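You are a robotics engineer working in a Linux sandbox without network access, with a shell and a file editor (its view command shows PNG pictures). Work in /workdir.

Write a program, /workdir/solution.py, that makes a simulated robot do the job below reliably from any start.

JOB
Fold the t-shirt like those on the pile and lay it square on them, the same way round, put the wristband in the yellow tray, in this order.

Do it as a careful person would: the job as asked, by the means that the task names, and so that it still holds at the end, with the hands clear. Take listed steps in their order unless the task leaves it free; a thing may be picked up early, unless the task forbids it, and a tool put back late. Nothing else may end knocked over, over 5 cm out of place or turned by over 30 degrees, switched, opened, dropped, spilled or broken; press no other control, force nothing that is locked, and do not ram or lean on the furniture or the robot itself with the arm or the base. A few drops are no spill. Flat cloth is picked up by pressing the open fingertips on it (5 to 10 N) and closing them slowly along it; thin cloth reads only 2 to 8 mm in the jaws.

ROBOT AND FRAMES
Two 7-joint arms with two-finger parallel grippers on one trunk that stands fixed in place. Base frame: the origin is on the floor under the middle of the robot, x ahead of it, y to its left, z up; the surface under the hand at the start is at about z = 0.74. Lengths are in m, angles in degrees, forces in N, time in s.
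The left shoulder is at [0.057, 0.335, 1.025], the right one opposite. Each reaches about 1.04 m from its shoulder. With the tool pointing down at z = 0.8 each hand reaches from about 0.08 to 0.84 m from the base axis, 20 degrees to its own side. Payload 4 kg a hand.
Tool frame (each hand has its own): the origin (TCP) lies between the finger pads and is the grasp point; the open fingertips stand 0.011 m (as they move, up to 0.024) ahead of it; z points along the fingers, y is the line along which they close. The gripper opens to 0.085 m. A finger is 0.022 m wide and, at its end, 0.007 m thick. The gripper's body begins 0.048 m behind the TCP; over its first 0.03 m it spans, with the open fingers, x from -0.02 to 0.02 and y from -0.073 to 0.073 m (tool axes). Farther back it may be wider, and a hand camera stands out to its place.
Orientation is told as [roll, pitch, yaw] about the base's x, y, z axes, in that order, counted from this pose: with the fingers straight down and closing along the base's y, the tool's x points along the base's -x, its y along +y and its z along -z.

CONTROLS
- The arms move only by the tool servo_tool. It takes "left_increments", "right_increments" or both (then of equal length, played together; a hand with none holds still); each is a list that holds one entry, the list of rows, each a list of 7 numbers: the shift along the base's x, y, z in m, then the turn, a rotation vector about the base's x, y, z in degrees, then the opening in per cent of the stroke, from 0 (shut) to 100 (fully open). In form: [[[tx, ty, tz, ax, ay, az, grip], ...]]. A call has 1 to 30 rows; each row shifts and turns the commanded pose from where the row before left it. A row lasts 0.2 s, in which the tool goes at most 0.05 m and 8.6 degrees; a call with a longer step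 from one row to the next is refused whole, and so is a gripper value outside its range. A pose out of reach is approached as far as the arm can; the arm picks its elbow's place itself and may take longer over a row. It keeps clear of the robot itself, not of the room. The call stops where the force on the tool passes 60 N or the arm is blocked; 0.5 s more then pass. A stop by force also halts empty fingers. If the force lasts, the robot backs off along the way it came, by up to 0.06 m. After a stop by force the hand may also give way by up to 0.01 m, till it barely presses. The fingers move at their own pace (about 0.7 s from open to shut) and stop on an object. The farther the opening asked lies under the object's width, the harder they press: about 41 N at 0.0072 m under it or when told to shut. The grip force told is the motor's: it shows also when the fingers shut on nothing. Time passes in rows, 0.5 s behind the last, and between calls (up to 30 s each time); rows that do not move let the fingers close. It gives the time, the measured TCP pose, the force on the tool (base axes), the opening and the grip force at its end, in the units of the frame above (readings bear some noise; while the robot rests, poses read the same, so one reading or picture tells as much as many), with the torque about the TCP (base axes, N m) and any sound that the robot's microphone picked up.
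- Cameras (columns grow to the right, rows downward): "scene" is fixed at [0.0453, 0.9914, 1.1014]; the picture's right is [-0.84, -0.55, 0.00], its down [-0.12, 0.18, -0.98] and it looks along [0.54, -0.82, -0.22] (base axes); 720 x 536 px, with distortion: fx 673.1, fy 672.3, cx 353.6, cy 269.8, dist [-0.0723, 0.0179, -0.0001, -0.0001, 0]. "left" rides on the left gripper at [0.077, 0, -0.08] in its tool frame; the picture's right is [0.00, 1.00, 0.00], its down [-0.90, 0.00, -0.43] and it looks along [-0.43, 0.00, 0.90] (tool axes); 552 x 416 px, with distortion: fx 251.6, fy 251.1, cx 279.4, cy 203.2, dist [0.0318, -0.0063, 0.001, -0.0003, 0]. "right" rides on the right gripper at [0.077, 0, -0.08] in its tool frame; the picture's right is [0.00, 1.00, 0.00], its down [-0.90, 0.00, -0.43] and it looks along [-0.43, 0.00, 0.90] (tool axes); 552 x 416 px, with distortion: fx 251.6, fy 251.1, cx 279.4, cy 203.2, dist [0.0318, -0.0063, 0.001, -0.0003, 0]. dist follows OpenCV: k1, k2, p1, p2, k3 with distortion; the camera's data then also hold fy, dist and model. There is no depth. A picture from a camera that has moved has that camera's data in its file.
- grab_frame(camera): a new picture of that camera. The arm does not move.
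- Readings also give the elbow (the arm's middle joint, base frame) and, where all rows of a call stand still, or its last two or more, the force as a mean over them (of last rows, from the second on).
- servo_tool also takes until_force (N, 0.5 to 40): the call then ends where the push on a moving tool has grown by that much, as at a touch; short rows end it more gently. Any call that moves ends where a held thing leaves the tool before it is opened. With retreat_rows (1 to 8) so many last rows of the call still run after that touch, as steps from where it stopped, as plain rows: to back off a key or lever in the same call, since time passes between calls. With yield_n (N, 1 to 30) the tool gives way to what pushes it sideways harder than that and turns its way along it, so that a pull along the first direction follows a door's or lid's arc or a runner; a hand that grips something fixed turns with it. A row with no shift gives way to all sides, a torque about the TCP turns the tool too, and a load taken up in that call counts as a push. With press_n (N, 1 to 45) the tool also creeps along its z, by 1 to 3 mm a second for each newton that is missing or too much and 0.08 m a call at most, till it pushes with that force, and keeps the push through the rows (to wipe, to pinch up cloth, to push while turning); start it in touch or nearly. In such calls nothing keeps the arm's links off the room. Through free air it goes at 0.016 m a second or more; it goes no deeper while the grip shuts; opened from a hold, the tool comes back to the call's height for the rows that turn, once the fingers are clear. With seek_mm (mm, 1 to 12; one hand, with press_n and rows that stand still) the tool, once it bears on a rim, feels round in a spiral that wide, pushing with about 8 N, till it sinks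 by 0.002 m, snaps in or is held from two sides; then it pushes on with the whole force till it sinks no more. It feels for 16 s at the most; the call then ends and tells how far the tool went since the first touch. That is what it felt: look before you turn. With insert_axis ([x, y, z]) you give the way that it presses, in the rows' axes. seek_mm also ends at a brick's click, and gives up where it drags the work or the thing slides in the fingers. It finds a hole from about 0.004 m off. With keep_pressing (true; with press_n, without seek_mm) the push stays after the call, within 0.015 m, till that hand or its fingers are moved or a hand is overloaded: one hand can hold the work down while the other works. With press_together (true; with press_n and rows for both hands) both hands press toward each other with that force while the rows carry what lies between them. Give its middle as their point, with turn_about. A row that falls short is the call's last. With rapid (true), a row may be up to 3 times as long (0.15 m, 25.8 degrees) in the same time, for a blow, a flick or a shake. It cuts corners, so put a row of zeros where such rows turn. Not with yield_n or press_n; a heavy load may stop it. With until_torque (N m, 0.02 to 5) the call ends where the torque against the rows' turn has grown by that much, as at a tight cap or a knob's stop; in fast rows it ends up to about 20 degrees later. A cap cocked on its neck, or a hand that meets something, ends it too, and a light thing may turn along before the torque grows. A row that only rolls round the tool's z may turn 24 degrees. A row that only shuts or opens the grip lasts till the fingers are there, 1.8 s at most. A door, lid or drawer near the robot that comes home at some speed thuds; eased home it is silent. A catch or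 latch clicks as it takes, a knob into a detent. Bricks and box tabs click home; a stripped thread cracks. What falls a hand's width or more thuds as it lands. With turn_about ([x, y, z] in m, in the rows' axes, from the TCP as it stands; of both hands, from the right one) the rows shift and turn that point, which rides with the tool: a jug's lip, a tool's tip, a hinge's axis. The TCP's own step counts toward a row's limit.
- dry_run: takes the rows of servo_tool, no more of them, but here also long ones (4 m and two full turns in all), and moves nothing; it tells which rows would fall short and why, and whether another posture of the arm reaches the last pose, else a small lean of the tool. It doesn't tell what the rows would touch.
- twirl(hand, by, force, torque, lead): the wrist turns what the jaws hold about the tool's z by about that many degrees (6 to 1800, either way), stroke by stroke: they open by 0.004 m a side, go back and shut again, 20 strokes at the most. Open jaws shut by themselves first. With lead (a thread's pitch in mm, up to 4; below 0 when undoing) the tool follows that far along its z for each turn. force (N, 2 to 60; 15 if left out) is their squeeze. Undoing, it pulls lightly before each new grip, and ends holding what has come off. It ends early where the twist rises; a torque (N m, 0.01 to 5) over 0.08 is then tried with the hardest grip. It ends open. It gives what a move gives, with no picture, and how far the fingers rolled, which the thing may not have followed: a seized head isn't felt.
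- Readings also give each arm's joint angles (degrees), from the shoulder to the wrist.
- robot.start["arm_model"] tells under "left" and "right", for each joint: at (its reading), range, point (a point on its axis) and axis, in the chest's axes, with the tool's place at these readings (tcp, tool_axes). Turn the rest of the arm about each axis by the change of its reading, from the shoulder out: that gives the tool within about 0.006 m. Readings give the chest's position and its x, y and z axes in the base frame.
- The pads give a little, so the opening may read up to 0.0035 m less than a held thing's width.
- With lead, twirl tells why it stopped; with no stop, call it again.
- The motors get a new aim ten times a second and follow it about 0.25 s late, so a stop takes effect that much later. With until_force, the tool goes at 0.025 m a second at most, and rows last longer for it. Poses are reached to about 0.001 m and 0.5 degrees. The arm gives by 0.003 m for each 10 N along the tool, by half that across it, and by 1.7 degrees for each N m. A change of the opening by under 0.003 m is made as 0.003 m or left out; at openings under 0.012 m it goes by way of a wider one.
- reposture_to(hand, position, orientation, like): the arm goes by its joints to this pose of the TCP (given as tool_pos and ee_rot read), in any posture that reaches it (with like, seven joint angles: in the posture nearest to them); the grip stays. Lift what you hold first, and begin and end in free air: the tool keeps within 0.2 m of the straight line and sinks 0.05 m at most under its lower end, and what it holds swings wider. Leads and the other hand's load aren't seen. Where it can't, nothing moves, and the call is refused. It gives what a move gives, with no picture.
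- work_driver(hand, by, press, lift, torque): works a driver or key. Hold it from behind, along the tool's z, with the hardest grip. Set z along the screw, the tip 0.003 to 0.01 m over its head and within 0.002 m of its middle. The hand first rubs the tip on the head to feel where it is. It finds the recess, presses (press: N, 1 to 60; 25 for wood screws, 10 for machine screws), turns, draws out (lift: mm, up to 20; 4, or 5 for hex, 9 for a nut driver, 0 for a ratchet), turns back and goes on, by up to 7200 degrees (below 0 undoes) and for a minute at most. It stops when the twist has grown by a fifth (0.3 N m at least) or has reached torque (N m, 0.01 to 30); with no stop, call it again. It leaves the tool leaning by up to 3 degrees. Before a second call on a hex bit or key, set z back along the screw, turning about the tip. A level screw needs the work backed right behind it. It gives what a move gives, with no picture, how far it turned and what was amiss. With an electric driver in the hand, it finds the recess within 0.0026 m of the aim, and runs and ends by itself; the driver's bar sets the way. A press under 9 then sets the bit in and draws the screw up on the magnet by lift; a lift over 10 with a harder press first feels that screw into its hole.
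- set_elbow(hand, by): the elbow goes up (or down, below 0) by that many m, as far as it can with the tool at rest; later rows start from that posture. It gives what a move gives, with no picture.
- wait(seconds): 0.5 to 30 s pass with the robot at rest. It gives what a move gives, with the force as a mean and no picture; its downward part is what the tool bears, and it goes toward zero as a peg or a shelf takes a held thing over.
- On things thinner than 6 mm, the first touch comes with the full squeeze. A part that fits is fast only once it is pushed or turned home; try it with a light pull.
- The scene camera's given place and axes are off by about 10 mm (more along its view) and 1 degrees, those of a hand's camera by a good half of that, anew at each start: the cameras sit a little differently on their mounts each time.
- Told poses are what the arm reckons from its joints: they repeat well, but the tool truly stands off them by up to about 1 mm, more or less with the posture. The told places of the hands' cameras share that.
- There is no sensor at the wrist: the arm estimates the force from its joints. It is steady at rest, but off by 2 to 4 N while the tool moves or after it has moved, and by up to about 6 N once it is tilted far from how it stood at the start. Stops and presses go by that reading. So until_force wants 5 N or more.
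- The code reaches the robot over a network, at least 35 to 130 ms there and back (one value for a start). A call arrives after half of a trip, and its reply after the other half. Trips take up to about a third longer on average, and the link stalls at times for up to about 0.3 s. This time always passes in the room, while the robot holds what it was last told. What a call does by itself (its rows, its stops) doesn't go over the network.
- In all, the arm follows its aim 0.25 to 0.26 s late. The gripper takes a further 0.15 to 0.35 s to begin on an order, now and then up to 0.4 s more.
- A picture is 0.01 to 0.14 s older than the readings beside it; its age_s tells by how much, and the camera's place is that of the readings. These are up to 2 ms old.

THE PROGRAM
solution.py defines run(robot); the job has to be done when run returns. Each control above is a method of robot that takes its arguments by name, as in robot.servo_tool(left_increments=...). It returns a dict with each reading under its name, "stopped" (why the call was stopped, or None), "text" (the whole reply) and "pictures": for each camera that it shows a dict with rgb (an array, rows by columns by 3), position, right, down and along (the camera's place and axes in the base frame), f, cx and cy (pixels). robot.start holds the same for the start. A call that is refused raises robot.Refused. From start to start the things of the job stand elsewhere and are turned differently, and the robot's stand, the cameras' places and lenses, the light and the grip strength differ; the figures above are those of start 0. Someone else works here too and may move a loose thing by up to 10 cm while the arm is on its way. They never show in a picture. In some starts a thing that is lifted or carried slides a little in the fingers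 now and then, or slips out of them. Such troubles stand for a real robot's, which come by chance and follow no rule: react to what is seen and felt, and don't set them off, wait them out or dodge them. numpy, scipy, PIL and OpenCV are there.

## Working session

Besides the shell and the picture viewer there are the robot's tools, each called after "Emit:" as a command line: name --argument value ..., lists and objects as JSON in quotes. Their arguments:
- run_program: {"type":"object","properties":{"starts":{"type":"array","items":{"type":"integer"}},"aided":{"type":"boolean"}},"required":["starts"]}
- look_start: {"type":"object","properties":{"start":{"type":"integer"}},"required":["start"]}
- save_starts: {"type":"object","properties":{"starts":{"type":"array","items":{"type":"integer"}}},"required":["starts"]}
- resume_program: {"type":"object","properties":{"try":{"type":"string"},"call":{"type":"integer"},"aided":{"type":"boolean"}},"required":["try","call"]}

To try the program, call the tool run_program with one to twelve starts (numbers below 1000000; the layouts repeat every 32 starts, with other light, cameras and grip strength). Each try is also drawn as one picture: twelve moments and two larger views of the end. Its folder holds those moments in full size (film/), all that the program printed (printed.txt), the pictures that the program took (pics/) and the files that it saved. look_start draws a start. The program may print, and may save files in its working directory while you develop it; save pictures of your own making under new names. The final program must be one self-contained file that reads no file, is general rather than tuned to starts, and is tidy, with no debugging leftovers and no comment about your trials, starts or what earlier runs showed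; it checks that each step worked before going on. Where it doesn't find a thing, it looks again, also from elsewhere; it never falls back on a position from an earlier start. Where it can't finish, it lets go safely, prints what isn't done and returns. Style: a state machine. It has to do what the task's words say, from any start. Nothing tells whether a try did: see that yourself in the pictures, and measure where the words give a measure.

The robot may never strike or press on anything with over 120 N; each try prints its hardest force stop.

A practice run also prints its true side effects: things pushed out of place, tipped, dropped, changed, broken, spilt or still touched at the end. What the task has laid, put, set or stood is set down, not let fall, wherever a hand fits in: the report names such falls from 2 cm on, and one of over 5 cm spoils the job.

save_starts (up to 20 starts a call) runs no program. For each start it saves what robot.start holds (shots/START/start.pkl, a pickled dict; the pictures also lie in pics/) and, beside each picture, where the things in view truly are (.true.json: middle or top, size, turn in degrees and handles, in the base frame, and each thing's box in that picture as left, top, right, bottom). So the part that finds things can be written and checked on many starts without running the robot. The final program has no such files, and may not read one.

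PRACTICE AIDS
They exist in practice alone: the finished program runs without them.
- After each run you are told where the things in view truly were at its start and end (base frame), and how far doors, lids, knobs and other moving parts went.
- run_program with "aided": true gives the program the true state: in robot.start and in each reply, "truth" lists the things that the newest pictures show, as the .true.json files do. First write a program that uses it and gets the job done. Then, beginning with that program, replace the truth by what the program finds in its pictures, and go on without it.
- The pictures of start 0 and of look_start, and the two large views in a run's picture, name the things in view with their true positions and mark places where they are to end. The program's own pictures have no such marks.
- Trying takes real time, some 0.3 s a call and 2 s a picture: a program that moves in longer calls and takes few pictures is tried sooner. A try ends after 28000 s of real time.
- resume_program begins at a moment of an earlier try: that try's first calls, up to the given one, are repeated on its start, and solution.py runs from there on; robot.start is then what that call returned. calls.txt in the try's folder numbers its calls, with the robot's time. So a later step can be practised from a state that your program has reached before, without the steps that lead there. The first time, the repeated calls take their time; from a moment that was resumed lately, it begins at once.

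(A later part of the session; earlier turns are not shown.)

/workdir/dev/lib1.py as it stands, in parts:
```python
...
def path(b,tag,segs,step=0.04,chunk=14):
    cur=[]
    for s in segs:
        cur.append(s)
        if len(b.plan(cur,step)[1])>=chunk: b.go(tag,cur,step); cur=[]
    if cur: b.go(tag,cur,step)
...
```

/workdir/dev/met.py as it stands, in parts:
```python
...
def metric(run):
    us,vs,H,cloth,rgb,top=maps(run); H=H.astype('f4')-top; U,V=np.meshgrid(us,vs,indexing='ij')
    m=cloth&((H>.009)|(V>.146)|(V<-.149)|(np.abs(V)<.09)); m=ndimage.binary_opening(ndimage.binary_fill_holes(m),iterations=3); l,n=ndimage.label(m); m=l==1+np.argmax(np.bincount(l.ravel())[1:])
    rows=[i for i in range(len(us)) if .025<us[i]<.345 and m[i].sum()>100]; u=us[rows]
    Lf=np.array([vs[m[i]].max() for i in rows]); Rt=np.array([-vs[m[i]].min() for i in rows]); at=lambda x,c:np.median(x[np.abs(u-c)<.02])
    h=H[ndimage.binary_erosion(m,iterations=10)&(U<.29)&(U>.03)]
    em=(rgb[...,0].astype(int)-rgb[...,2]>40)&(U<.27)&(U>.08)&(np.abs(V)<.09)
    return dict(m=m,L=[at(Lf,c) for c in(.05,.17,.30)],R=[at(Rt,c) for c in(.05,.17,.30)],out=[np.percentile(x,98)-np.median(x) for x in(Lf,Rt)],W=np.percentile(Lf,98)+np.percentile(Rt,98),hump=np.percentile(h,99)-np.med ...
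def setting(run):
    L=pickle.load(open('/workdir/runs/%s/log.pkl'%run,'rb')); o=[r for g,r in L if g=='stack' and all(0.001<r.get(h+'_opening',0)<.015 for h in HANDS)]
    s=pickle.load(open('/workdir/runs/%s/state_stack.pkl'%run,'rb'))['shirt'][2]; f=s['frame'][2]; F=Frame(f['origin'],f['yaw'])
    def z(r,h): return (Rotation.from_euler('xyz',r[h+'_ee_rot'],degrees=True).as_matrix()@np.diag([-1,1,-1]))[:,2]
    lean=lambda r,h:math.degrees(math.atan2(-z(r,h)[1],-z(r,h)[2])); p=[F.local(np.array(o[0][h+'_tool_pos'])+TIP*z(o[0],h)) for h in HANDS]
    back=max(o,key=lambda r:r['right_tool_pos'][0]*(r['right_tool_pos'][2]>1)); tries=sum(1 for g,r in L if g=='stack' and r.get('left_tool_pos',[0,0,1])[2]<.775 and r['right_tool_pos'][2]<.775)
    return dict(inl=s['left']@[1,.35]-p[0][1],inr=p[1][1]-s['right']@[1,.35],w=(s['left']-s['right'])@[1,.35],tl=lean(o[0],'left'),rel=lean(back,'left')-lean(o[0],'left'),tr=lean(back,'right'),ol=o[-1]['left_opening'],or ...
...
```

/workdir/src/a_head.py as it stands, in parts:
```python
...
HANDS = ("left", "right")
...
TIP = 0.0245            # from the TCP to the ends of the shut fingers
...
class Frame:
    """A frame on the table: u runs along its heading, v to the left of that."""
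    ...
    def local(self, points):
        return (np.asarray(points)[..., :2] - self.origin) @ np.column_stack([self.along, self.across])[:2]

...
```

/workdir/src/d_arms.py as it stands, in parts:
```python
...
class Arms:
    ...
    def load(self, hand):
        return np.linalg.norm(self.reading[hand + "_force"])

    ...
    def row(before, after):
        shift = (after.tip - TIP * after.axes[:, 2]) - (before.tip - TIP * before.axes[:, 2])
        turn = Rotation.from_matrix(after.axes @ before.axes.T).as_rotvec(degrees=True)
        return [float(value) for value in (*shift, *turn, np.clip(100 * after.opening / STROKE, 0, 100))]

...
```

```bash
cd /workdir; grep -A2 -E "^#.* stack" runs/033_start838/trace.txt | cut -c1-260 | sed -n 1,75p; python3 dev/met.py view/met.png $(ls runs|grep ^033) | cut -c1-125
```

```text
#63/63 stack n=8 t=123.5 wall=955  
     r [0.3989, -0.4429, 1.2592] F [1.6, 0.0, 0.8] o 0.0 28.8 [-30   2  -9  66  -4 103  21]
#65/65 stack n=3 t=125.8 wall=960  
     r [0.3985, -0.5715, 1.2601] F [1.6, -0.5, 0.1] o 0.0 29.2 [-41  12   0  54  -7 106  38]
#67/67 stack n=9 t=129.4 wall=967  
     l [0.4994, 0.2504, 1.126] F [-0.5, 0.8, 0.2] o 0.0 28.7 [ -6  20 -25  69   9  92 -18]
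     r [0.5005, -0.2504, 1.1249] F [0.9, 1.5, -0.8] o 0.0 29.0 [ -2  20 -19  69   6  92 -16]
#68/68 stack n=1 t=131.0 wall=970  
     l [0.4994, 0.2504, 1.1259] F [-0.5, 0.7, 0.2] o 0.0 29.1 [ -6  20 -25  69   9  92 -18]
     r [0.5011, -0.2491, 1.125] F [0.4, 0.8, -0.7] o 0.0 28.6 [ -2  20 -19  69   6  92 -16]
#69/69 stack n=12 t=134.2 wall=976  
     l [0.6011, -0.046, 0.8638] F [0.9, 2.1, -0.3] o 0.0 28.8 [ -3  61 -52  72  18  47  58]
     r [0.5966, -0.1723, 0.8639] F [1.6, -0.8, -0.7] o 0.0 28.8 [  18   43    2   77   -2   60 -108]
#72/72 stack n=2 t=136.2 wall=991  
     l [0.6013, -0.0453, 0.7806] F [-0.1, 2.6, 1.8] o 0.0647 0.0 [ -2  68 -50  74  20  39  60]
     r [0.5968, -0.1727, 0.7812] F [2.0, 1.0, 0.1] o 0.0653 0.0 [  18   50    3   81   -3   49 -107]
#73/76 stack n=10 t=140.9 wall=1124  
     l [0.6037, -0.0459, 0.7706] F [-0.3, 2.2, 9.4] o 0.0052 36.5 [ -2  69 -49  74  21  38  61]
     r [0.5998, -0.1718, 0.7698] F [1.8, 0.5, 7.6] o 0.0067 22.0 [  18   51    3   81   -3   48 -107]
#74/80 stack n=1 t=142.1 wall=1161  
     l [0.6007, -0.0455, 0.7936] F [-0.6, 1.6, -1.7] o 0.0052 35.8 [ -2  67 -50  74  20  40  60]
     r [0.5961, -0.1723, 0.7936] F [1.5, 0.0, -0.4] o 0.0067 21.5 [  18   49    3   81   -3   51 -107]
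#75/84 stack n=10 t=145.3 wall=1251  
     l [0.599, -0.0348, 1.1573] F [-0.7, -8.5, 0.1] o 0.0052 36.0 [  5  48 -56  35  12  89  54]
     r [0.5943, -0.182, 1.1608] F [1.4, 9.4, -0.8] o 0.0067 21.3 [  16   38    4   30   -4  111 -106]
#76/88 stack n=12 t=148.8 wall=1337  
     l [0.6332, -0.4825, 1.1325] F [0.2, -4.3, 0.5] o 0.0049 35.5 [ 46  67 -33  26  23  13  23]
     r [0.6436, -0.6317, 1.16] F [-1.0, 9.5, 0.5] o 0.0067 20.8 [-27  44   4  22  -4  99 -58]
#77/92 stack n=1 t=150.1 wall=1365  
     l [0.6314, -0.4817, 1.1422] F [0.8, -8.0, 0.3] o 0.0049 35.7 [ 46  66 -32  26  23  13  22]
     r [0.6448, -0.6364, 1.1592] F [0.4, 13.2, 0.5] o 0.0067 21.2 [-27  43   4  23  -4  98 -58]
#78/96 stack n=8 t=152.8 wall=1416  
     l [0.6258, -0.4812, 1.1233] F [0.9, -7.4, 0.2] o 0.0049 35.7 [ 46  66 -32  27  23  15  23]
     r [0.6395, -0.6368, 1.135] F [0.8, 12.6, 2.2] o 0.0067 20.5 [-27  45   5  24  -4  99 -58]
#79/100 stack n=4 t=154.6 wall=1462  
     l [0.5348, -0.4842, 1.0405] F [1.3, -9.5, -1.5] o 0.0049 36.0 [ 49  66 -34  29  20  33  24]
     r [0.5494, -0.6427, 1.0336] F [0.2, 14.6, 2.2] o 0.0067 20.4 [-31  39   5  53  -3  88 -52]
#80/104 stack n=1 t=155.8 wall=1492  
     l [0.5386, -0.4847, 1.0277] F [2.2, -11.9, 0.4] o 0.0049 35.8 [ 49  68 -35  25  20  36  26]
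     r [0.5488, -0.645, 1.0299] F [-0.1, 15.1, 1.4] o 0.0067 20.2 [-31  40   5  52  -3  89 -52]
#81/108 stack n=9 t=158.7 wall=1589  
     l [0.3335, -0.4994, 0.8184] F [1.6, -14.0, 4.1] o 0.0049 35.7 [ 61  75 -31  32  24  43  13]
     r [0.337, -0.6559, 0.8121] F [8.7, 17.3, 13.2] o 0.0067 21.9 [-48  34   2 109  -3  37 -34]
#82/112 stack n=1 t=160.0 wall=1629  
     l [0.3302, -0.4988, 0.8148] F [4.8, -14.5, 12.6] o 0.0049 36.1 [ 62  75 -31  31  24  44  13]
     r [0.3356, -0.6559, 0.8115] F [11.4, 18.3, 21.5] o 0.0072 22.2 [-48  34   2 109  -3  37 -34]
#83/113 stack n=5 t=164.6 wall=1715  
     l [0.2784, -0.4631, 0.8572] F [0.5, -7.9, 0.2] o 0.0296 0.0 [ 55  70 -40  40  14  48  14]
     r [0.2827, -0.6619, 0.8639] F [2.7, 8.2, -1.7] o 0.0304 0.3 [-37  33  14 102   7  56 -43]
#85/115 stack n=2 t=166.7 wall=1738  
     l [0.2789, -0.463, 0.9188] F [1.0, -5.9, 1.0] o 0.0296 0.1 [ 56  67 -40  35  13  56  13]
     r [0.2836, -0.6626, 0.9235] F [2.7, 7.5, -1.8] o 0.0304 0.2 [-36  27  14  98   8  66 -41]
835 L3  in  79  74 w 263 tl 33+39 tr +7 o 6.5 7.2 n1 | L 135 135 148 R 128 135 140 | W 290 out  11   6 hump  13 ev   0
837 L5  in  79  75 w 274 tl 32+26 tr +1 o 6.7 7.8 n1 | L 141 154 166 R 135 135 140 | W 306 out  15   5 hump  14 ev   2
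840 L8  in  80  75 w 265 tl 24+26 tr -0 o 6.0 6.4 n1 | L 136 139 147 R 129 131 137 | W 287 out   9   8 hump  15 ev   3
841 L9  in  78  75 w 268 tl 20+22 tr +0 o 6.7 6.7 n1 | L 139 147 136 R 134 141 146 | W 297 out   3   9 hump  14 ev  -8
854 L22 in  80  76 w 269 tl 28+27 tr +2 o 5.3 6.4 n1 | L 133 142 154 R 140 137 146 | W 303 out  14   9 hump  10 ev  -7
867 L3  in  78  75 w 264 tl 33+40 tr +7 o 5.2 7.2 n1 | L 136 138 136 R 134 137 150 | W 290 out   2  17 hump  13 ev -14
869 L5  in  79  75 w 260 tl 34+27 tr +2 o 6.0 7.3 n1 | L 135 142 151 R 131 135 140 | W 294 out  11   5 hump  10 ev  -0
870 L6  in  79  73 w 269 tl 33+45 tr +8 o 6.5 6.5 n1 | L 136 139 136 R 134 137 146 | W 287 out   3  11 hump  13 ev -12
872 L8  in  79  76 w 263 tl 26+26 tr +0 o 6.0 7.2 n1 | L 132 139 141 R 131 135 138 | W 288 out   9   5 hump  13 ev  -5
873 L9  in  79  74 w 273 tl 20+23 tr +1 o 6.4 7.3 n1 | L 144 138 136 R 138 144 152 | W 299 out   8   8 hump  13 ev -15
886 L22 in  79  75 w 271 tl 30+27 tr +3 o 6.4 6.8 n1 | L 138 145 154 R 134 135 141 | W 297 out  11   8 hump  12 ev   2
```

View /workdir/view/met.png

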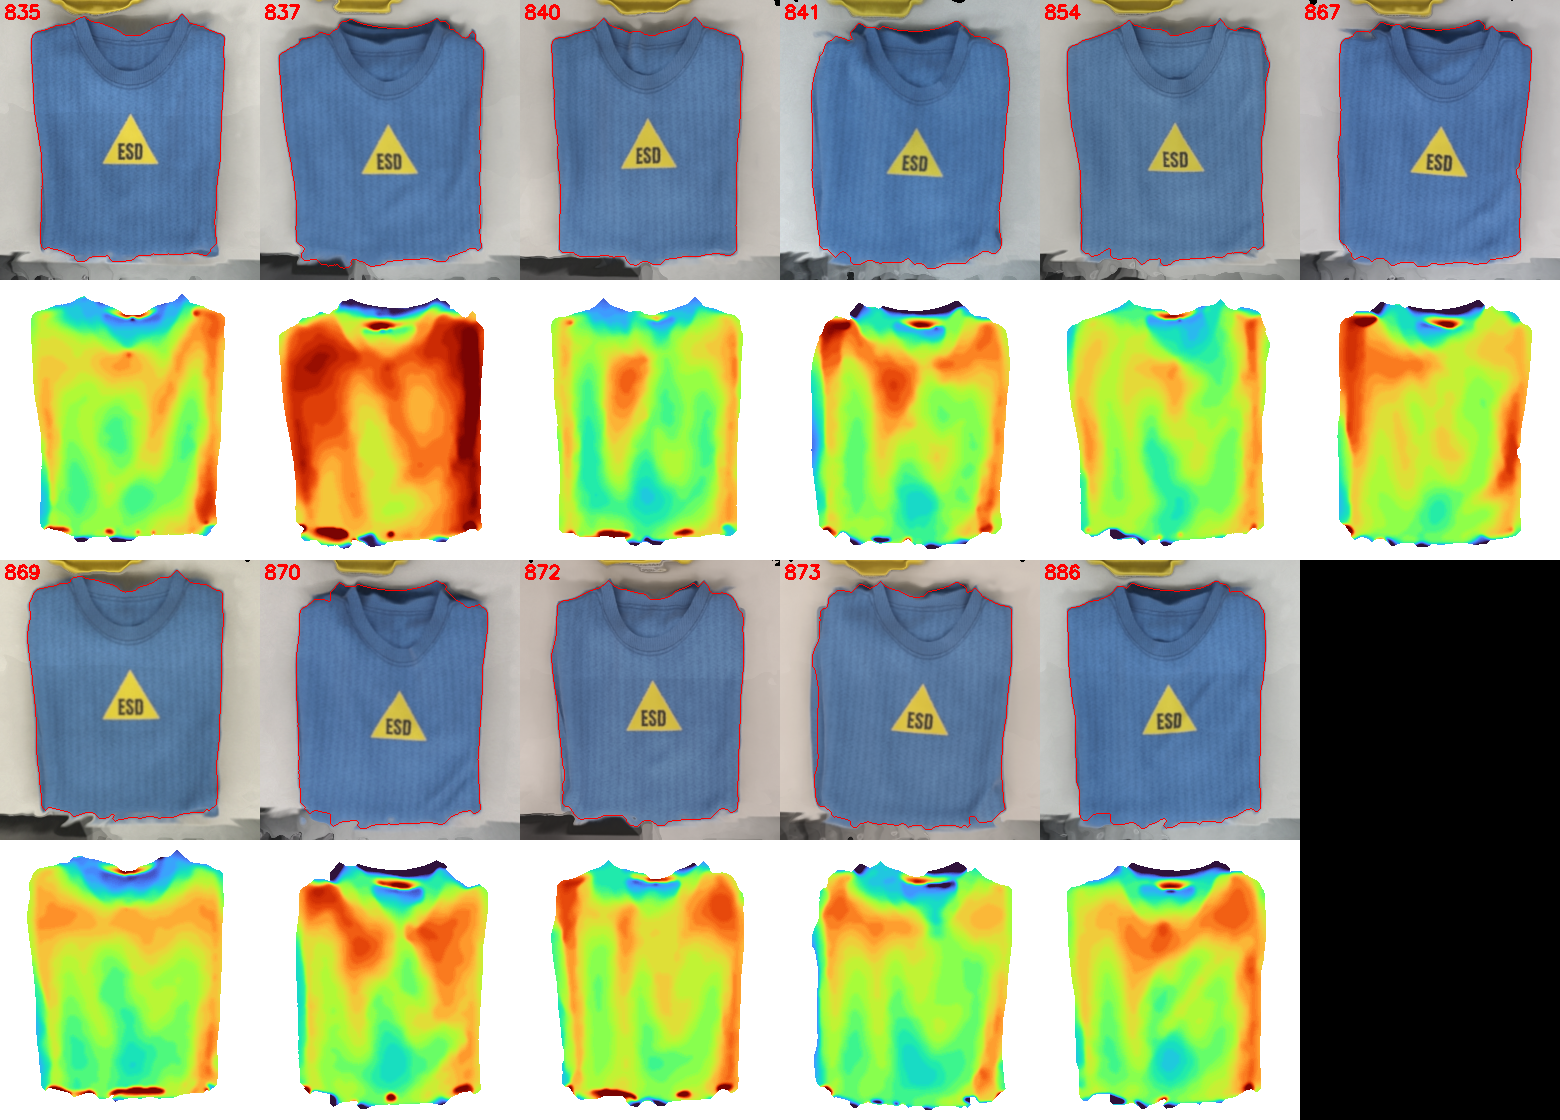

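```bash
cd /workdir; grep -A2 -E "^(#|==)" runs/033_start838/trace.txt | cut -c1-260 | sed -n '/#83\//,$p' | head -40; python3 - <<'E'
import pickle,cv2,numpy as np
L=pickle.load(open('runs/033_start838/log.pkl','rb'))
print(L[76][1]['text']); print(L[83][1]['text'])
ims=[]
for i in (75,76,78,79,81,82):
    s=L[i][1]['snaps']; row=[cv2.resize(s[c]['rgb'][...,::-1],(480,360)) for c in('scene','left','right')]
    cv2.putText(row[0],'#%d'%i,(4,18),0,.6,(0,0,255),2); ims.append(np.hstack(row))
cv2.imwrite('view/t.png',np.vstack([ims[k] for k in (0,2,3,5)]))
E
```

```text
#83/113 stack n=5 t=164.6 wall=1715  
     l [0.2784, -0.4631, 0.8572] F [0.5, -7.9, 0.2] o 0.0296 0.0 [ 55  70 -40  40  14  48  14]
     r [0.2827, -0.6619, 0.8639] F [2.7, 8.2, -1.7] o 0.0304 0.3 [-37  33  14 102   7  56 -43]
#85/115 stack n=2 t=166.7 wall=1738  
     l [0.2789, -0.463, 0.9188] F [1.0, -5.9, 1.0] o 0.0296 0.1 [ 56  67 -40  35  13  56  13]
     r [0.2836, -0.6626, 0.9235] F [2.7, 7.5, -1.8] o 0.0304 0.2 [-36  27  14  98   8  66 -41]
== STACK -> INSPECT call 115 stray 0.0000 top 0.7633 
#86/116 tuck_side n=18 t=168.9 wall=1770 stopped in row 8 (right hand): the arm was blocked; the commanded pose is now the measured one 
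     l [0.3573, -0.2238, 0.9989] F [2.4, 7.4, 3.6] o 0.0168 0.5 [ 33  36 -36  78   7  47 -10]
     r [0.377, -0.4573, 0.9917] F [2.8, 7.7, 1.8] o 0.0165 0.0 [-23  15   1 100  -2  74 -32]
#87/117 tuck_side n=-1 t=172.0 wall=1788  
     l [0.5, 0.2507, 1.1248] F [-1.9, -0.1, -1.6] o 0.0165 0.1 [ -3  20 -20  69   6  92 -16]
#88/118 tuck_side n=-1 t=174.2 wall=1791  
     r [0.4999, -0.2498, 1.1249] F [0.7, -0.2, -1.1] o 0.0165 0.0 [ -2  20 -18  69   6  92 -16]
#89/119 tuck_side n=1 t=175.5 wall=1792  
     l [0.5, 0.2501, 1.1248] F [-1.2, 0.0, -1.6] o 0.0 25.2 [ -2  20 -20  69   7  92 -16]
     r [0.4999, -0.2502, 1.1238] F [1.6, -0.9, -0.9] o 0.0 26.1 [ -2  20 -18  69   6  92 -16]
#90/120 tuck_side n=6 t=177.3 wall=1795  
     l [0.4082, 0.012, 1.1938] F [-1.3, 1.2, 0.0] o 0.0 25.5 [ 32  20 -25  58  17  98 -52]
     r [0.4083, -0.2675, 1.1941] F [1.6, 0.4, 0.0] o 0.0 25.6 [ -6  -1 -18  81   2  90 -11]
#93/123 tuck_side n=6 t=179.7 wall=1800  
     l [0.663, 0.0144, 1.1923] F [-0.6, 2.2, -0.1] o 0.0 26.2 [ 28  42 -18  24  26  93 -33]
     r [0.6641, -0.2673, 1.1923] F [-0.5, 0.6, -1.9] o 0.0 25.4 [  0  29 -15  45  12  87 -11]
== INSPECT -> SURVEY call 125 stray 0.0000 top 0.7633 
#96/126 survey n=7 t=183.1 wall=1807  
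     l [0.5009, 0.249, 1.1243] F [-1.3, 1.2, 1.4] o 0.0 25.9 [ -6  21 -25  69   8  92 -17]
     r [0.5001, -0.2503, 1.1241] F [1.7, 0.0, 0.2] o 0.0 25.4 [ -2  20 -19  69   6  92 -16]
#97/127 survey n=1 t=184.7 wall=1810  
     l [0.4999, 0.2487, 1.1244] F [-0.7, 1.3, 1.5] o 0.0 25.2 [ -6  20 -25  69   8  92 -17]
     r [0.5001, -0.2503, 1.1242] F [1.9, 0.1, 0.1] o 0.0 25.8 [ -2  20 -19  69   6  92 -16]
#98/128 survey n=11 t=187.7 wall=1814  
     l [0.4998, 0.4953, 1.173] F [-1.3, 0.0, 1.2] o 0.0 24.9 [-17  20  -4  59  11  98 -75]
     r [0.5001, -0.4469, 1.174] F [2.1, 0.5, -1.0] o 0.0 24.7 [ -6  19   3  61   9  98 -79]
#101/131 survey n=11 t=190.8 wall=1821  
     l [0.6517, 0.2993, 1.1924] F [-2.8, 1.5, 0.0] o 0.0 26.0 [ -7  28 -23  48  14  86  -9]
     r [0.6522, -0.1503, 1.192] F [0.3, 0.7, -0.1] o 0.0 25.6 [ 13  33 -18  39  19  91 -24]
#104/134 survey n=8 t=193.4 wall=1827  
     l [0.3354, 0.2999, 1.1927] F [-1.6, 1.6, -0.8] o 0.0 25.5 [-22 -12 -21  90  -4  92   1]
     r [0.3356, -0.1505, 1.1929] F [2.1, 1.7, 0.6] o 0.0 25.2 [ 13  -3 -23  83   5  92 -36]
== SURVEY -> SURVEY call 137 stray 0.0000 top 0.7633 
time_s: 148.8
left_tool_pos: [0.6332, -0.4825, 1.1325]
left_ee_rot: [-51.2, 70.0, 65.9]
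left_force: [0.2, -4.3, 0.5]
left_ft_torque: [-0.1, -0.06, -0.43]
left_opening: 0.0049
left_finger_force: 35.5
left_joint angles: [46.0, 67.2, -32.9, 25.5, 22.8, 13.4, 23.2]
left_elbow: [0.333, 0.056, 1.191]
right_tool_pos: [0.6436, -0.6317, 1.16]
right_ee_rot: [-13.3, 7.0, 92.6]
right_force: [-1.0, 9.5, 0.5]
right_ft_torque: [0.14, -0.08, -0.01]
right_opening: 0.0067
right_finger_force: 20.8
right_joint angles: [-26.9, 43.6, 4.4, 22.0, -4.4, 99.4, -58.2]
right_elbow: [0.3159, -0.466, 1.329]
left joints allow a turn about the tool's z of: [170.0, -240.0]
right joints allow a turn about the tool's z of: [120.0, -240.0]
chest position: [-0.0, -0.0, 1.0248]
chest axes: [[1.0, -0.0001, -0.0001], [0.0001, 1.0, 0.0], [0.0001, 0.0, 1.0]]
time_s: 164.6
left_tool_pos: [0.2784, -0.4631, 0.8572]
left_ee_rot: [18.6, 31.3, 102.4]
left_force: [0.5, -7.9, 0.2]
left_ft_torque: [-0.49, -0.18, 0.03]
left_opening: 0.0296
left_finger_force: 0.0
left_joint angles: [54.8, 70.3, -39.9, 40.4, 14.5, 48.3, 14.1]
left_elbow: [0.2929, 0.0109, 1.1702]
right_tool_pos: [0.2827, -0.6619, 0.8639]
right_ee_rot: [16.6, 0.5, 92.6]
right_force: [2.7, 8.2, -1.7]
right_ft_torque: [0.55, 0.61, 0.04]
right_opening: 0.0304
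right_finger_force: 0.3
right_joint angles: [-37.1, 32.6, 13.8, 102.3, 7.1, 56.0, -42.6]
right_elbow: [0.2381, -0.4721, 1.379]
left joints allow a turn about the tool's z of: [170.0, -210.0]
right joints allow a turn about the tool's z of: [180.0, -270.0]
chest position: [-0.0001, 0.0, 1.0248]
chest axes: [[1.0, 0.0, 0.0], [0.0, 1.0, 0.0], [0.0, 0.0, 1.0]]
```

View /workdir/view/t.png

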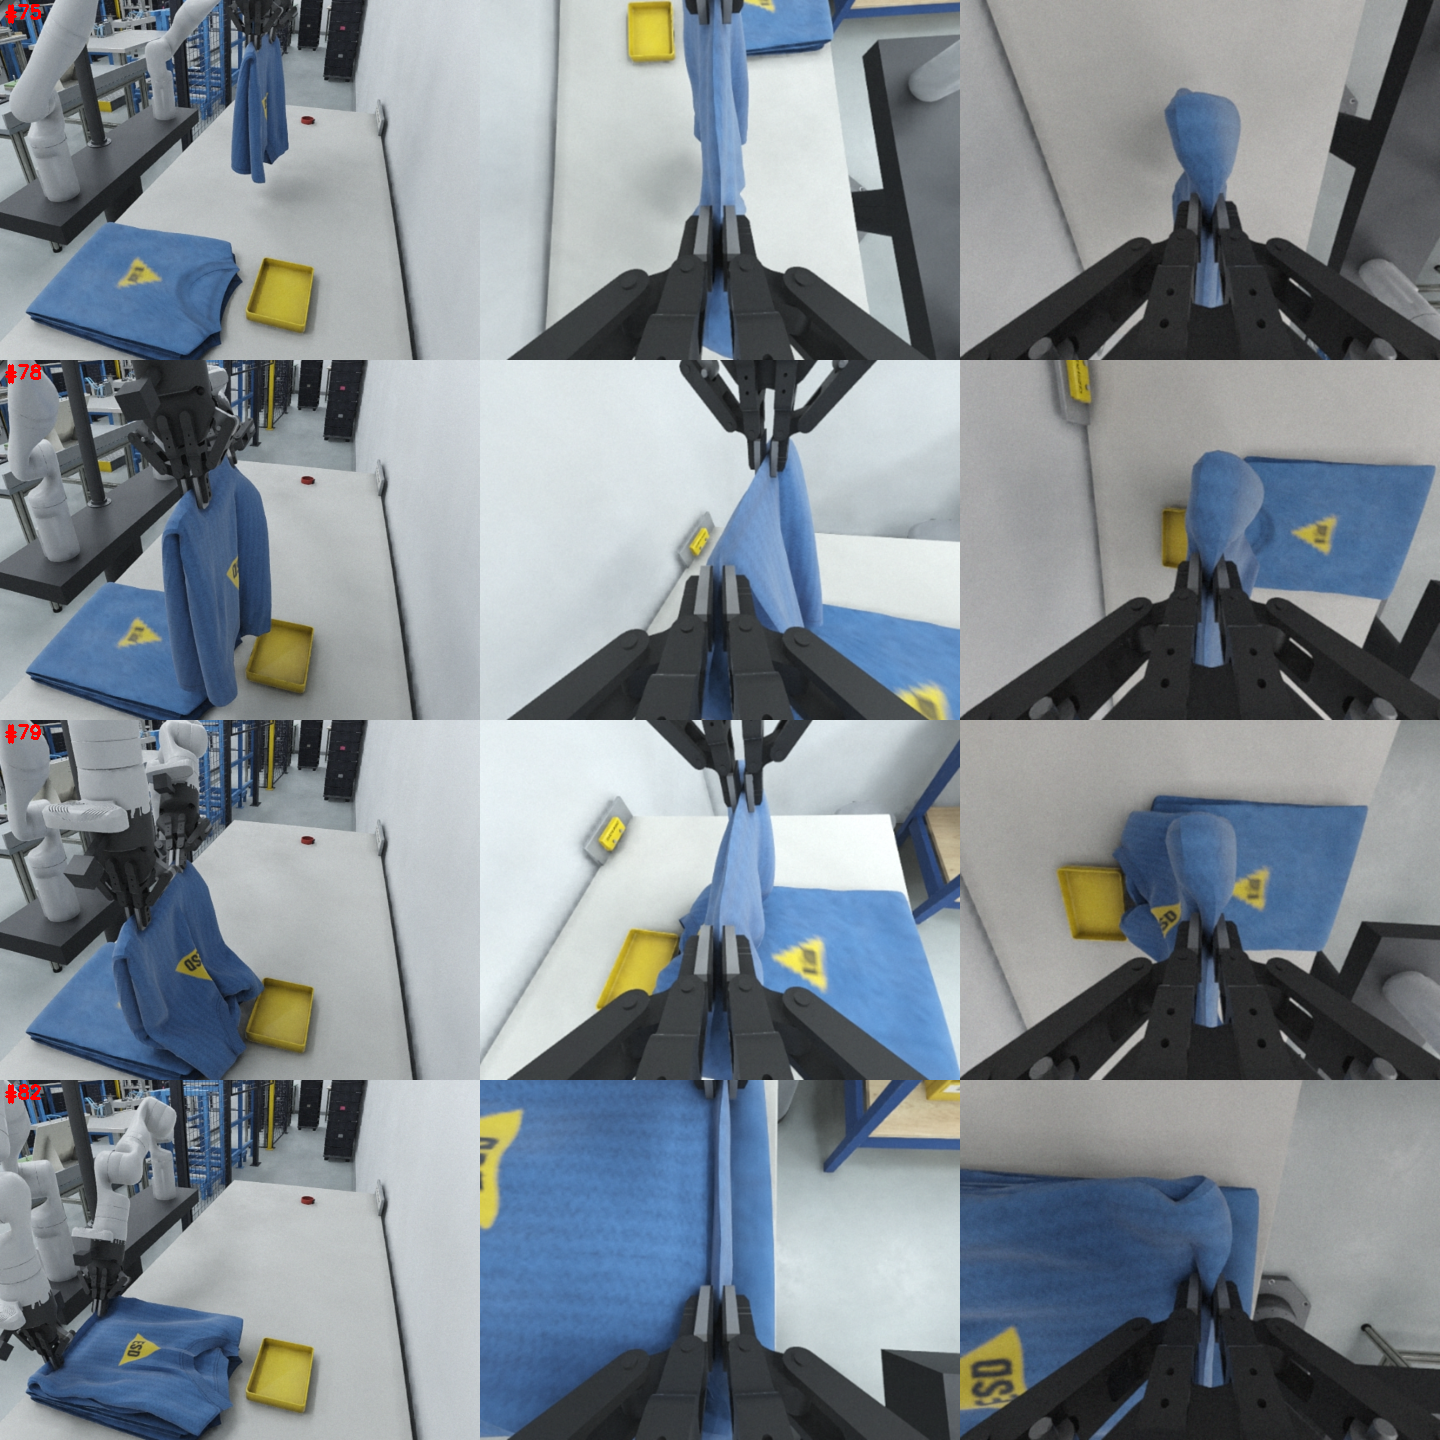

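View /workdir/runs/033_start838/film.png

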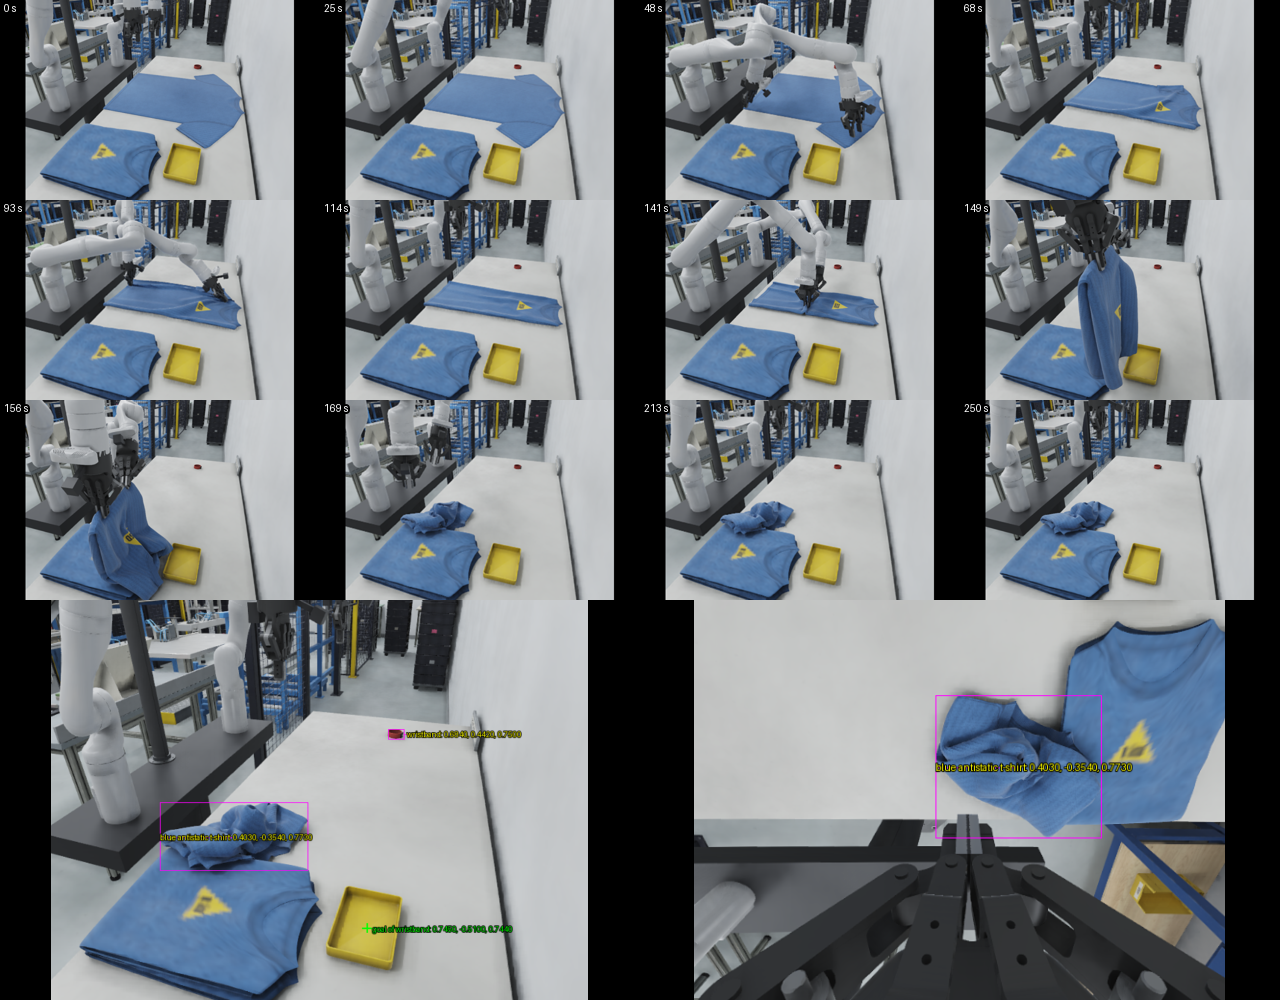

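```bash
cd /workdir
python3 - <<'E'
import pickle,glob,numpy as np,os
R=[]
for run in sorted(glob.glob('runs/02[678]_*')+glob.glob('runs/03[013]_*')):
    try: L=pickle.load(open(run+'/log.pkl','rb')); s0=pickle.load(open(run+'/state_survey.pkl','rb')); s1=pickle.load(open(run+'/state_stack.pkl','rb'))
    except Exception as e: continue
    o=[r for g,r in L if g=='stack' and all(0.001<r.get(h+'_opening',0)<.015 for h in('left','right'))]
    if not o: continue
    R.append((run[5:8]+run[-4:],1000*(s0['pile'][2]['top']-.779),1000*(s1['pile'][2]['top']-.779),o[-1]['left_force'][2],o[-1]['right_force'][2],1000*s1['pile'][2]['width'],1000*s1['pile'][2]['length'],len(o),o[2]['left_finger_force']))
A=np.array([r[1:] for r in R]); print(len(R),A.mean(0).round(1),A.std(0).round(1))
for r in sorted(R,key=lambda r:r[2])[:12]+sorted(R,key=lambda r:r[2])[-6:]: print(r[0],*['%.1f'%x for x in r[1:]])
print('extra calls',[(r[0],r[7]) for r in R if r[7]>(7 if r[0][:3]=='033' else 6)])
E
cat runs/0[123]*/trace.txt | grep -E "^#" | sed -E 's/^#[^ ]+ [a-z_]* n=[-0-9]+ t=[0-9.]+ wall=[0-9]+ *//' | sed -E 's/[0-9]+(\.[0-9]+)?/N/g' | sort | uniq -c | sort -rn | cut -c1-330 | head -20
```

```text
72 [ -3.3  -3.7   2.2   1.2 277.1 359.3   6.4  20.8] [3.3 3.2 2.3 2.7 1.2 2.  0.7 8.1]
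033t838 -15.7 -15.7 12.6 21.5 279.9 362.8 10.0 36.0
033t837 -5.6 -12.4 0.1 4.3 282.5 366.2 7.0 9.2
030t683 -7.9 -9.3 6.8 3.9 278.1 360.2 6.0 15.1
028t650 -8.4 -9.0 3.1 3.1 278.5 365.6 6.0 26.7
033t867 -7.1 -7.9 4.5 3.5 279.0 361.2 7.0 21.9
028t649 -7.6 -7.9 4.3 2.0 277.3 359.2 6.0 26.8
028t643 -2.9 -7.7 5.9 1.2 278.4 360.4 6.0 23.9
026t550 -5.9 -7.3 3.7 1.3 277.9 359.7 6.0 28.3
027t611 -3.6 -7.0 3.6 0.9 278.0 359.8 6.0 14.2
026t460 -2.3 -6.7 2.8 1.0 278.0 359.7 6.0 4.3
030t703 -10.1 -6.3 2.1 1.1 278.0 360.5 6.0 9.1
028t653 -6.6 -6.1 6.6 0.4 277.7 359.8 6.0 31.8
030t690 1.9 0.9 3.6 0.5 276.3 357.9 6.0 20.3
026t505 0.1 1.1 0.9 -0.4 276.6 357.9 6.0 15.7
031t723 0.6 1.3 -0.8 -0.2 276.4 356.4 6.0 17.8
030t694 -2.9 1.6 1.7 -0.4 275.6 357.3 6.0 30.5
033t835 -0.0 2.0 -1.7 -0.7 276.0 357.9 7.0 13.4
031t742 3.1 2.1 1.7 0.0 275.3 356.8 6.0 14.5
extra calls [('026t437', 7), ('026t446', 8), ('027t610', 7), ('027t629', 7), ('027t638', 7), ('028t642', 7), ('028t661', 7), ('028t670', 7), ('030t692', 8), ('031t725', 7), ('031t734', 7), ('033t838', 10)]
  13459 
     33 stopped in row N (right hand): the force on the tool changed by as much as was asked; the commanded pose now lies on the row's line, as far along as the tool got 
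     29 stopped in row N (left hand): the force on the tool changed by as much as was asked; the commanded pose now lies on the row's line, as far along as the tool got 
     16 stopped in row N (right hand): the held thing left the tool; the commanded pose is now the measured one 
     10 left hand out of reach, approached as far as the arm can: row N (row N: the arm would meet the robot's body; short by N m and N degrees)
      9 stopped in row N (left hand): the held thing left the tool; the commanded pose is now the measured one 
      4 left hand out of reach, approached as far as the arm can: row N (row N: the arm would meet the other arm; short by N m and N degrees)
      3 right hand out of reach, approached as far as the arm can: row N (row N: the arm would meet the robot's body; short by N m and N degrees)
      2 right hand out of reach, approached as far as the arm can: row N (row N: joint N, N at its end (N is at the shoulder); short by N m and N degrees)
      1 stopped in row N (right hand): the arm was blocked; the commanded pose is now the measured one 
      1 stopped in row N (left hand): the arm was blocked; the commanded pose is now the measured one 
      1 stopped in row N (left hand): the arm was blocked (arm near the robot's body); the commanded pose is now the measured one left hand out of reach, approached as far as the arm can: row N (row N: the arm would meet the robot's body; short by N m and N degrees)
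      1 stopped in row N (left hand): the arm was blocked (arm near the robot's body); the commanded pose is now the measured one 
      1 stopped in row N (left hand): the arm was blocked (arm near the other arm); the commanded pose is now the measured one left hand out of reach, approached as far as the arm can: row N (row N: the arm would meet the other arm; short by N m and N degrees)
      1 left hand out of reach, approached as far as the arm can: row N (row N: joint N at its end (N is at the shoulder); short by N m and N degrees)
```

```bash
cd /workdir; cat > dev/skew.py <<'E'
import sys,os; runs=sys.argv[1:]
exec(open('/workdir/dev/met.py').read().split("if __name__=='__main__':")[0])
R=[]
for run in runs:
    if not os.path.exists('/workdir/runs/%s/hm.pkl'%run): continue
    L=pickle.load(open('/workdir/runs/%s/log.pkl'%run,'rb')); o=[r for g,r in L if g=='stack' and all(0.001<r.get(h+'_opening',0)<.015 for h in HANDS)]
    st=pickle.load(open('/workdir/runs/%s/state_stack.pkl'%run,'rb')); f=st['shirt'][2]['frame'][2]; F=Frame(f['origin'],f['yaw']); f=st['pile'][2]['frame'][2]; P=Frame(f['origin'],f['yaw'])
    def z(r,h): return (Rotation.from_euler('xyz',r[h+'_ee_rot'],degrees=True).as_matrix()@np.diag([-1,1,-1]))[:,2]
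    def g(r,h): return np.array(r[h+'_tool_pos'])+TIP*z(r,h)-.016*(z(r,h)-z(o[0],h))
    td=[r for r in o if r['right_tool_pos'][2]>1.1][-1]; d=g(td,'left')-g(td,'right'); d0=g(o[0],'left')-g(o[0],'right'); M=metric(run); S=setting(run)
    mid=P.local((g(td,'left')+g(td,'right'))/2)[1]
    R.append([1000*x for x in(M['ev'],(M['L'][2]-M['R'][2]-M['L'][0]+M['R'][0])/2,d[2],d@P.along,d@P.across,d0@F.along,mid,S['ol']-S['orr'])]+[S['rel']])
    if len(runs)<14: print(run[-3:],*['%6.1f'%x for x in R[-1]])
R=np.array(R); names='ev skew dz du span du0 mid dopen rel'.split(); print(len(R)); C=np.corrcoef(R.T)
for i,n in enumerate(names): print('%-6s mean %6.1f sd %4.1f  r(ev) %5.2f r(skew) %5.2f r(rel) %5.2f'%(n,R[:,i].mean(),R[:,i].std(),C[0,i],C[1,i],C[-1,i]))
E
python3 dev/skew.py $(ls runs | grep -E '^033'); python3 dev/skew.py $(ls runs | grep -E '^(027|028|030|031|033)')
```

```text
835    0.2    0.8   -3.7   -2.6  136.7   -2.5   -0.4   -0.7   38.7
837    1.9   10.5   -0.7   -3.3  148.3    0.4   -0.6   -1.1   26.1
840    3.0    1.5   -1.0   -5.0  136.4   -0.8   -0.9   -0.4   26.4
841   -7.5   -7.5   -2.7   -3.2  142.6   -2.7   -0.6    0.0   21.6
854   -7.4    7.5   -0.9   -1.7  145.6   -2.1   -1.0   -1.1   27.4
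867  -13.6   -8.3   -3.2   -1.5  140.7   -0.3   -1.2   -2.0   40.1
869   -0.4    3.8   -0.1   -2.3  136.3    1.2   -1.1   -1.3   27.1
870  -12.5   -6.0   -2.7   -2.8  142.5    0.4   -1.3    0.0   45.1
872   -5.0    0.8   -2.9   -3.0  136.7    1.6   -0.5   -1.2   26.3
873  -15.1  -10.5   -2.4   -3.8  145.2   -0.7   -2.0   -0.9   22.8
886    2.2    4.5   -2.2   -3.0  143.7   -0.6   -1.6   -0.4   27.5
11
ev     mean   -4.9 sd  6.4  r(ev)  1.00 r(skew)  0.78 r(rel) -0.27
skew   mean   -0.3 sd  6.6  r(ev)  0.78 r(skew)  1.00 r(rel) -0.23
dz     mean   -2.0 sd  1.1  r(ev)  0.43 r(skew)  0.63 r(rel) -0.46
du     mean   -2.9 sd  0.9  r(ev) -0.32 r(skew)  0.06 r(rel)  0.42
span   mean  141.3 sd  4.1  r(ev) -0.27 r(skew)  0.10 r(rel) -0.19
du0    mean   -0.6 sd  1.4  r(ev)  0.03 r(skew)  0.15 r(rel)  0.07
mid    mean   -1.0 sd  0.5  r(ev)  0.48 r(skew)  0.41 r(rel)  0.01
dopen  mean   -0.8 sd  0.6  r(ev)  0.15 r(skew) -0.12 r(rel) -0.06
rel    mean   29.9 sd  7.3  r(ev) -0.27 r(skew) -0.23 r(rel)  1.00
58
ev     mean   -1.1 sd  6.2  r(ev)  1.00 r(skew)  0.61 r(rel) -0.07
skew   mean    0.0 sd  5.2  r(ev)  0.61 r(skew)  1.00 r(rel)  0.03
dz     mean   -1.7 sd  1.1  r(ev)  0.16 r(skew)  0.23 r(rel) -0.37
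du     mean   -1.9 sd  1.1  r(ev)  0.28 r(skew)  0.08 r(rel) -0.08
span   mean  136.0 sd 12.9  r(ev) -0.23 r(skew) -0.23 r(rel) -0.22
du0    mean   -0.7 sd  1.3  r(ev) -0.18 r(skew) -0.15 r(rel) -0.08
mid    mean    0.4 sd  1.3  r(ev)  0.44 r(skew)  0.15 r(rel) -0.15
dopen  mean   -0.7 sd  1.1  r(ev)  0.36 r(skew)  0.25 r(rel) -0.01
rel    mean   30.4 sd  7.9  r(ev) -0.07 r(skew)  0.03 r(rel)  1.00
```

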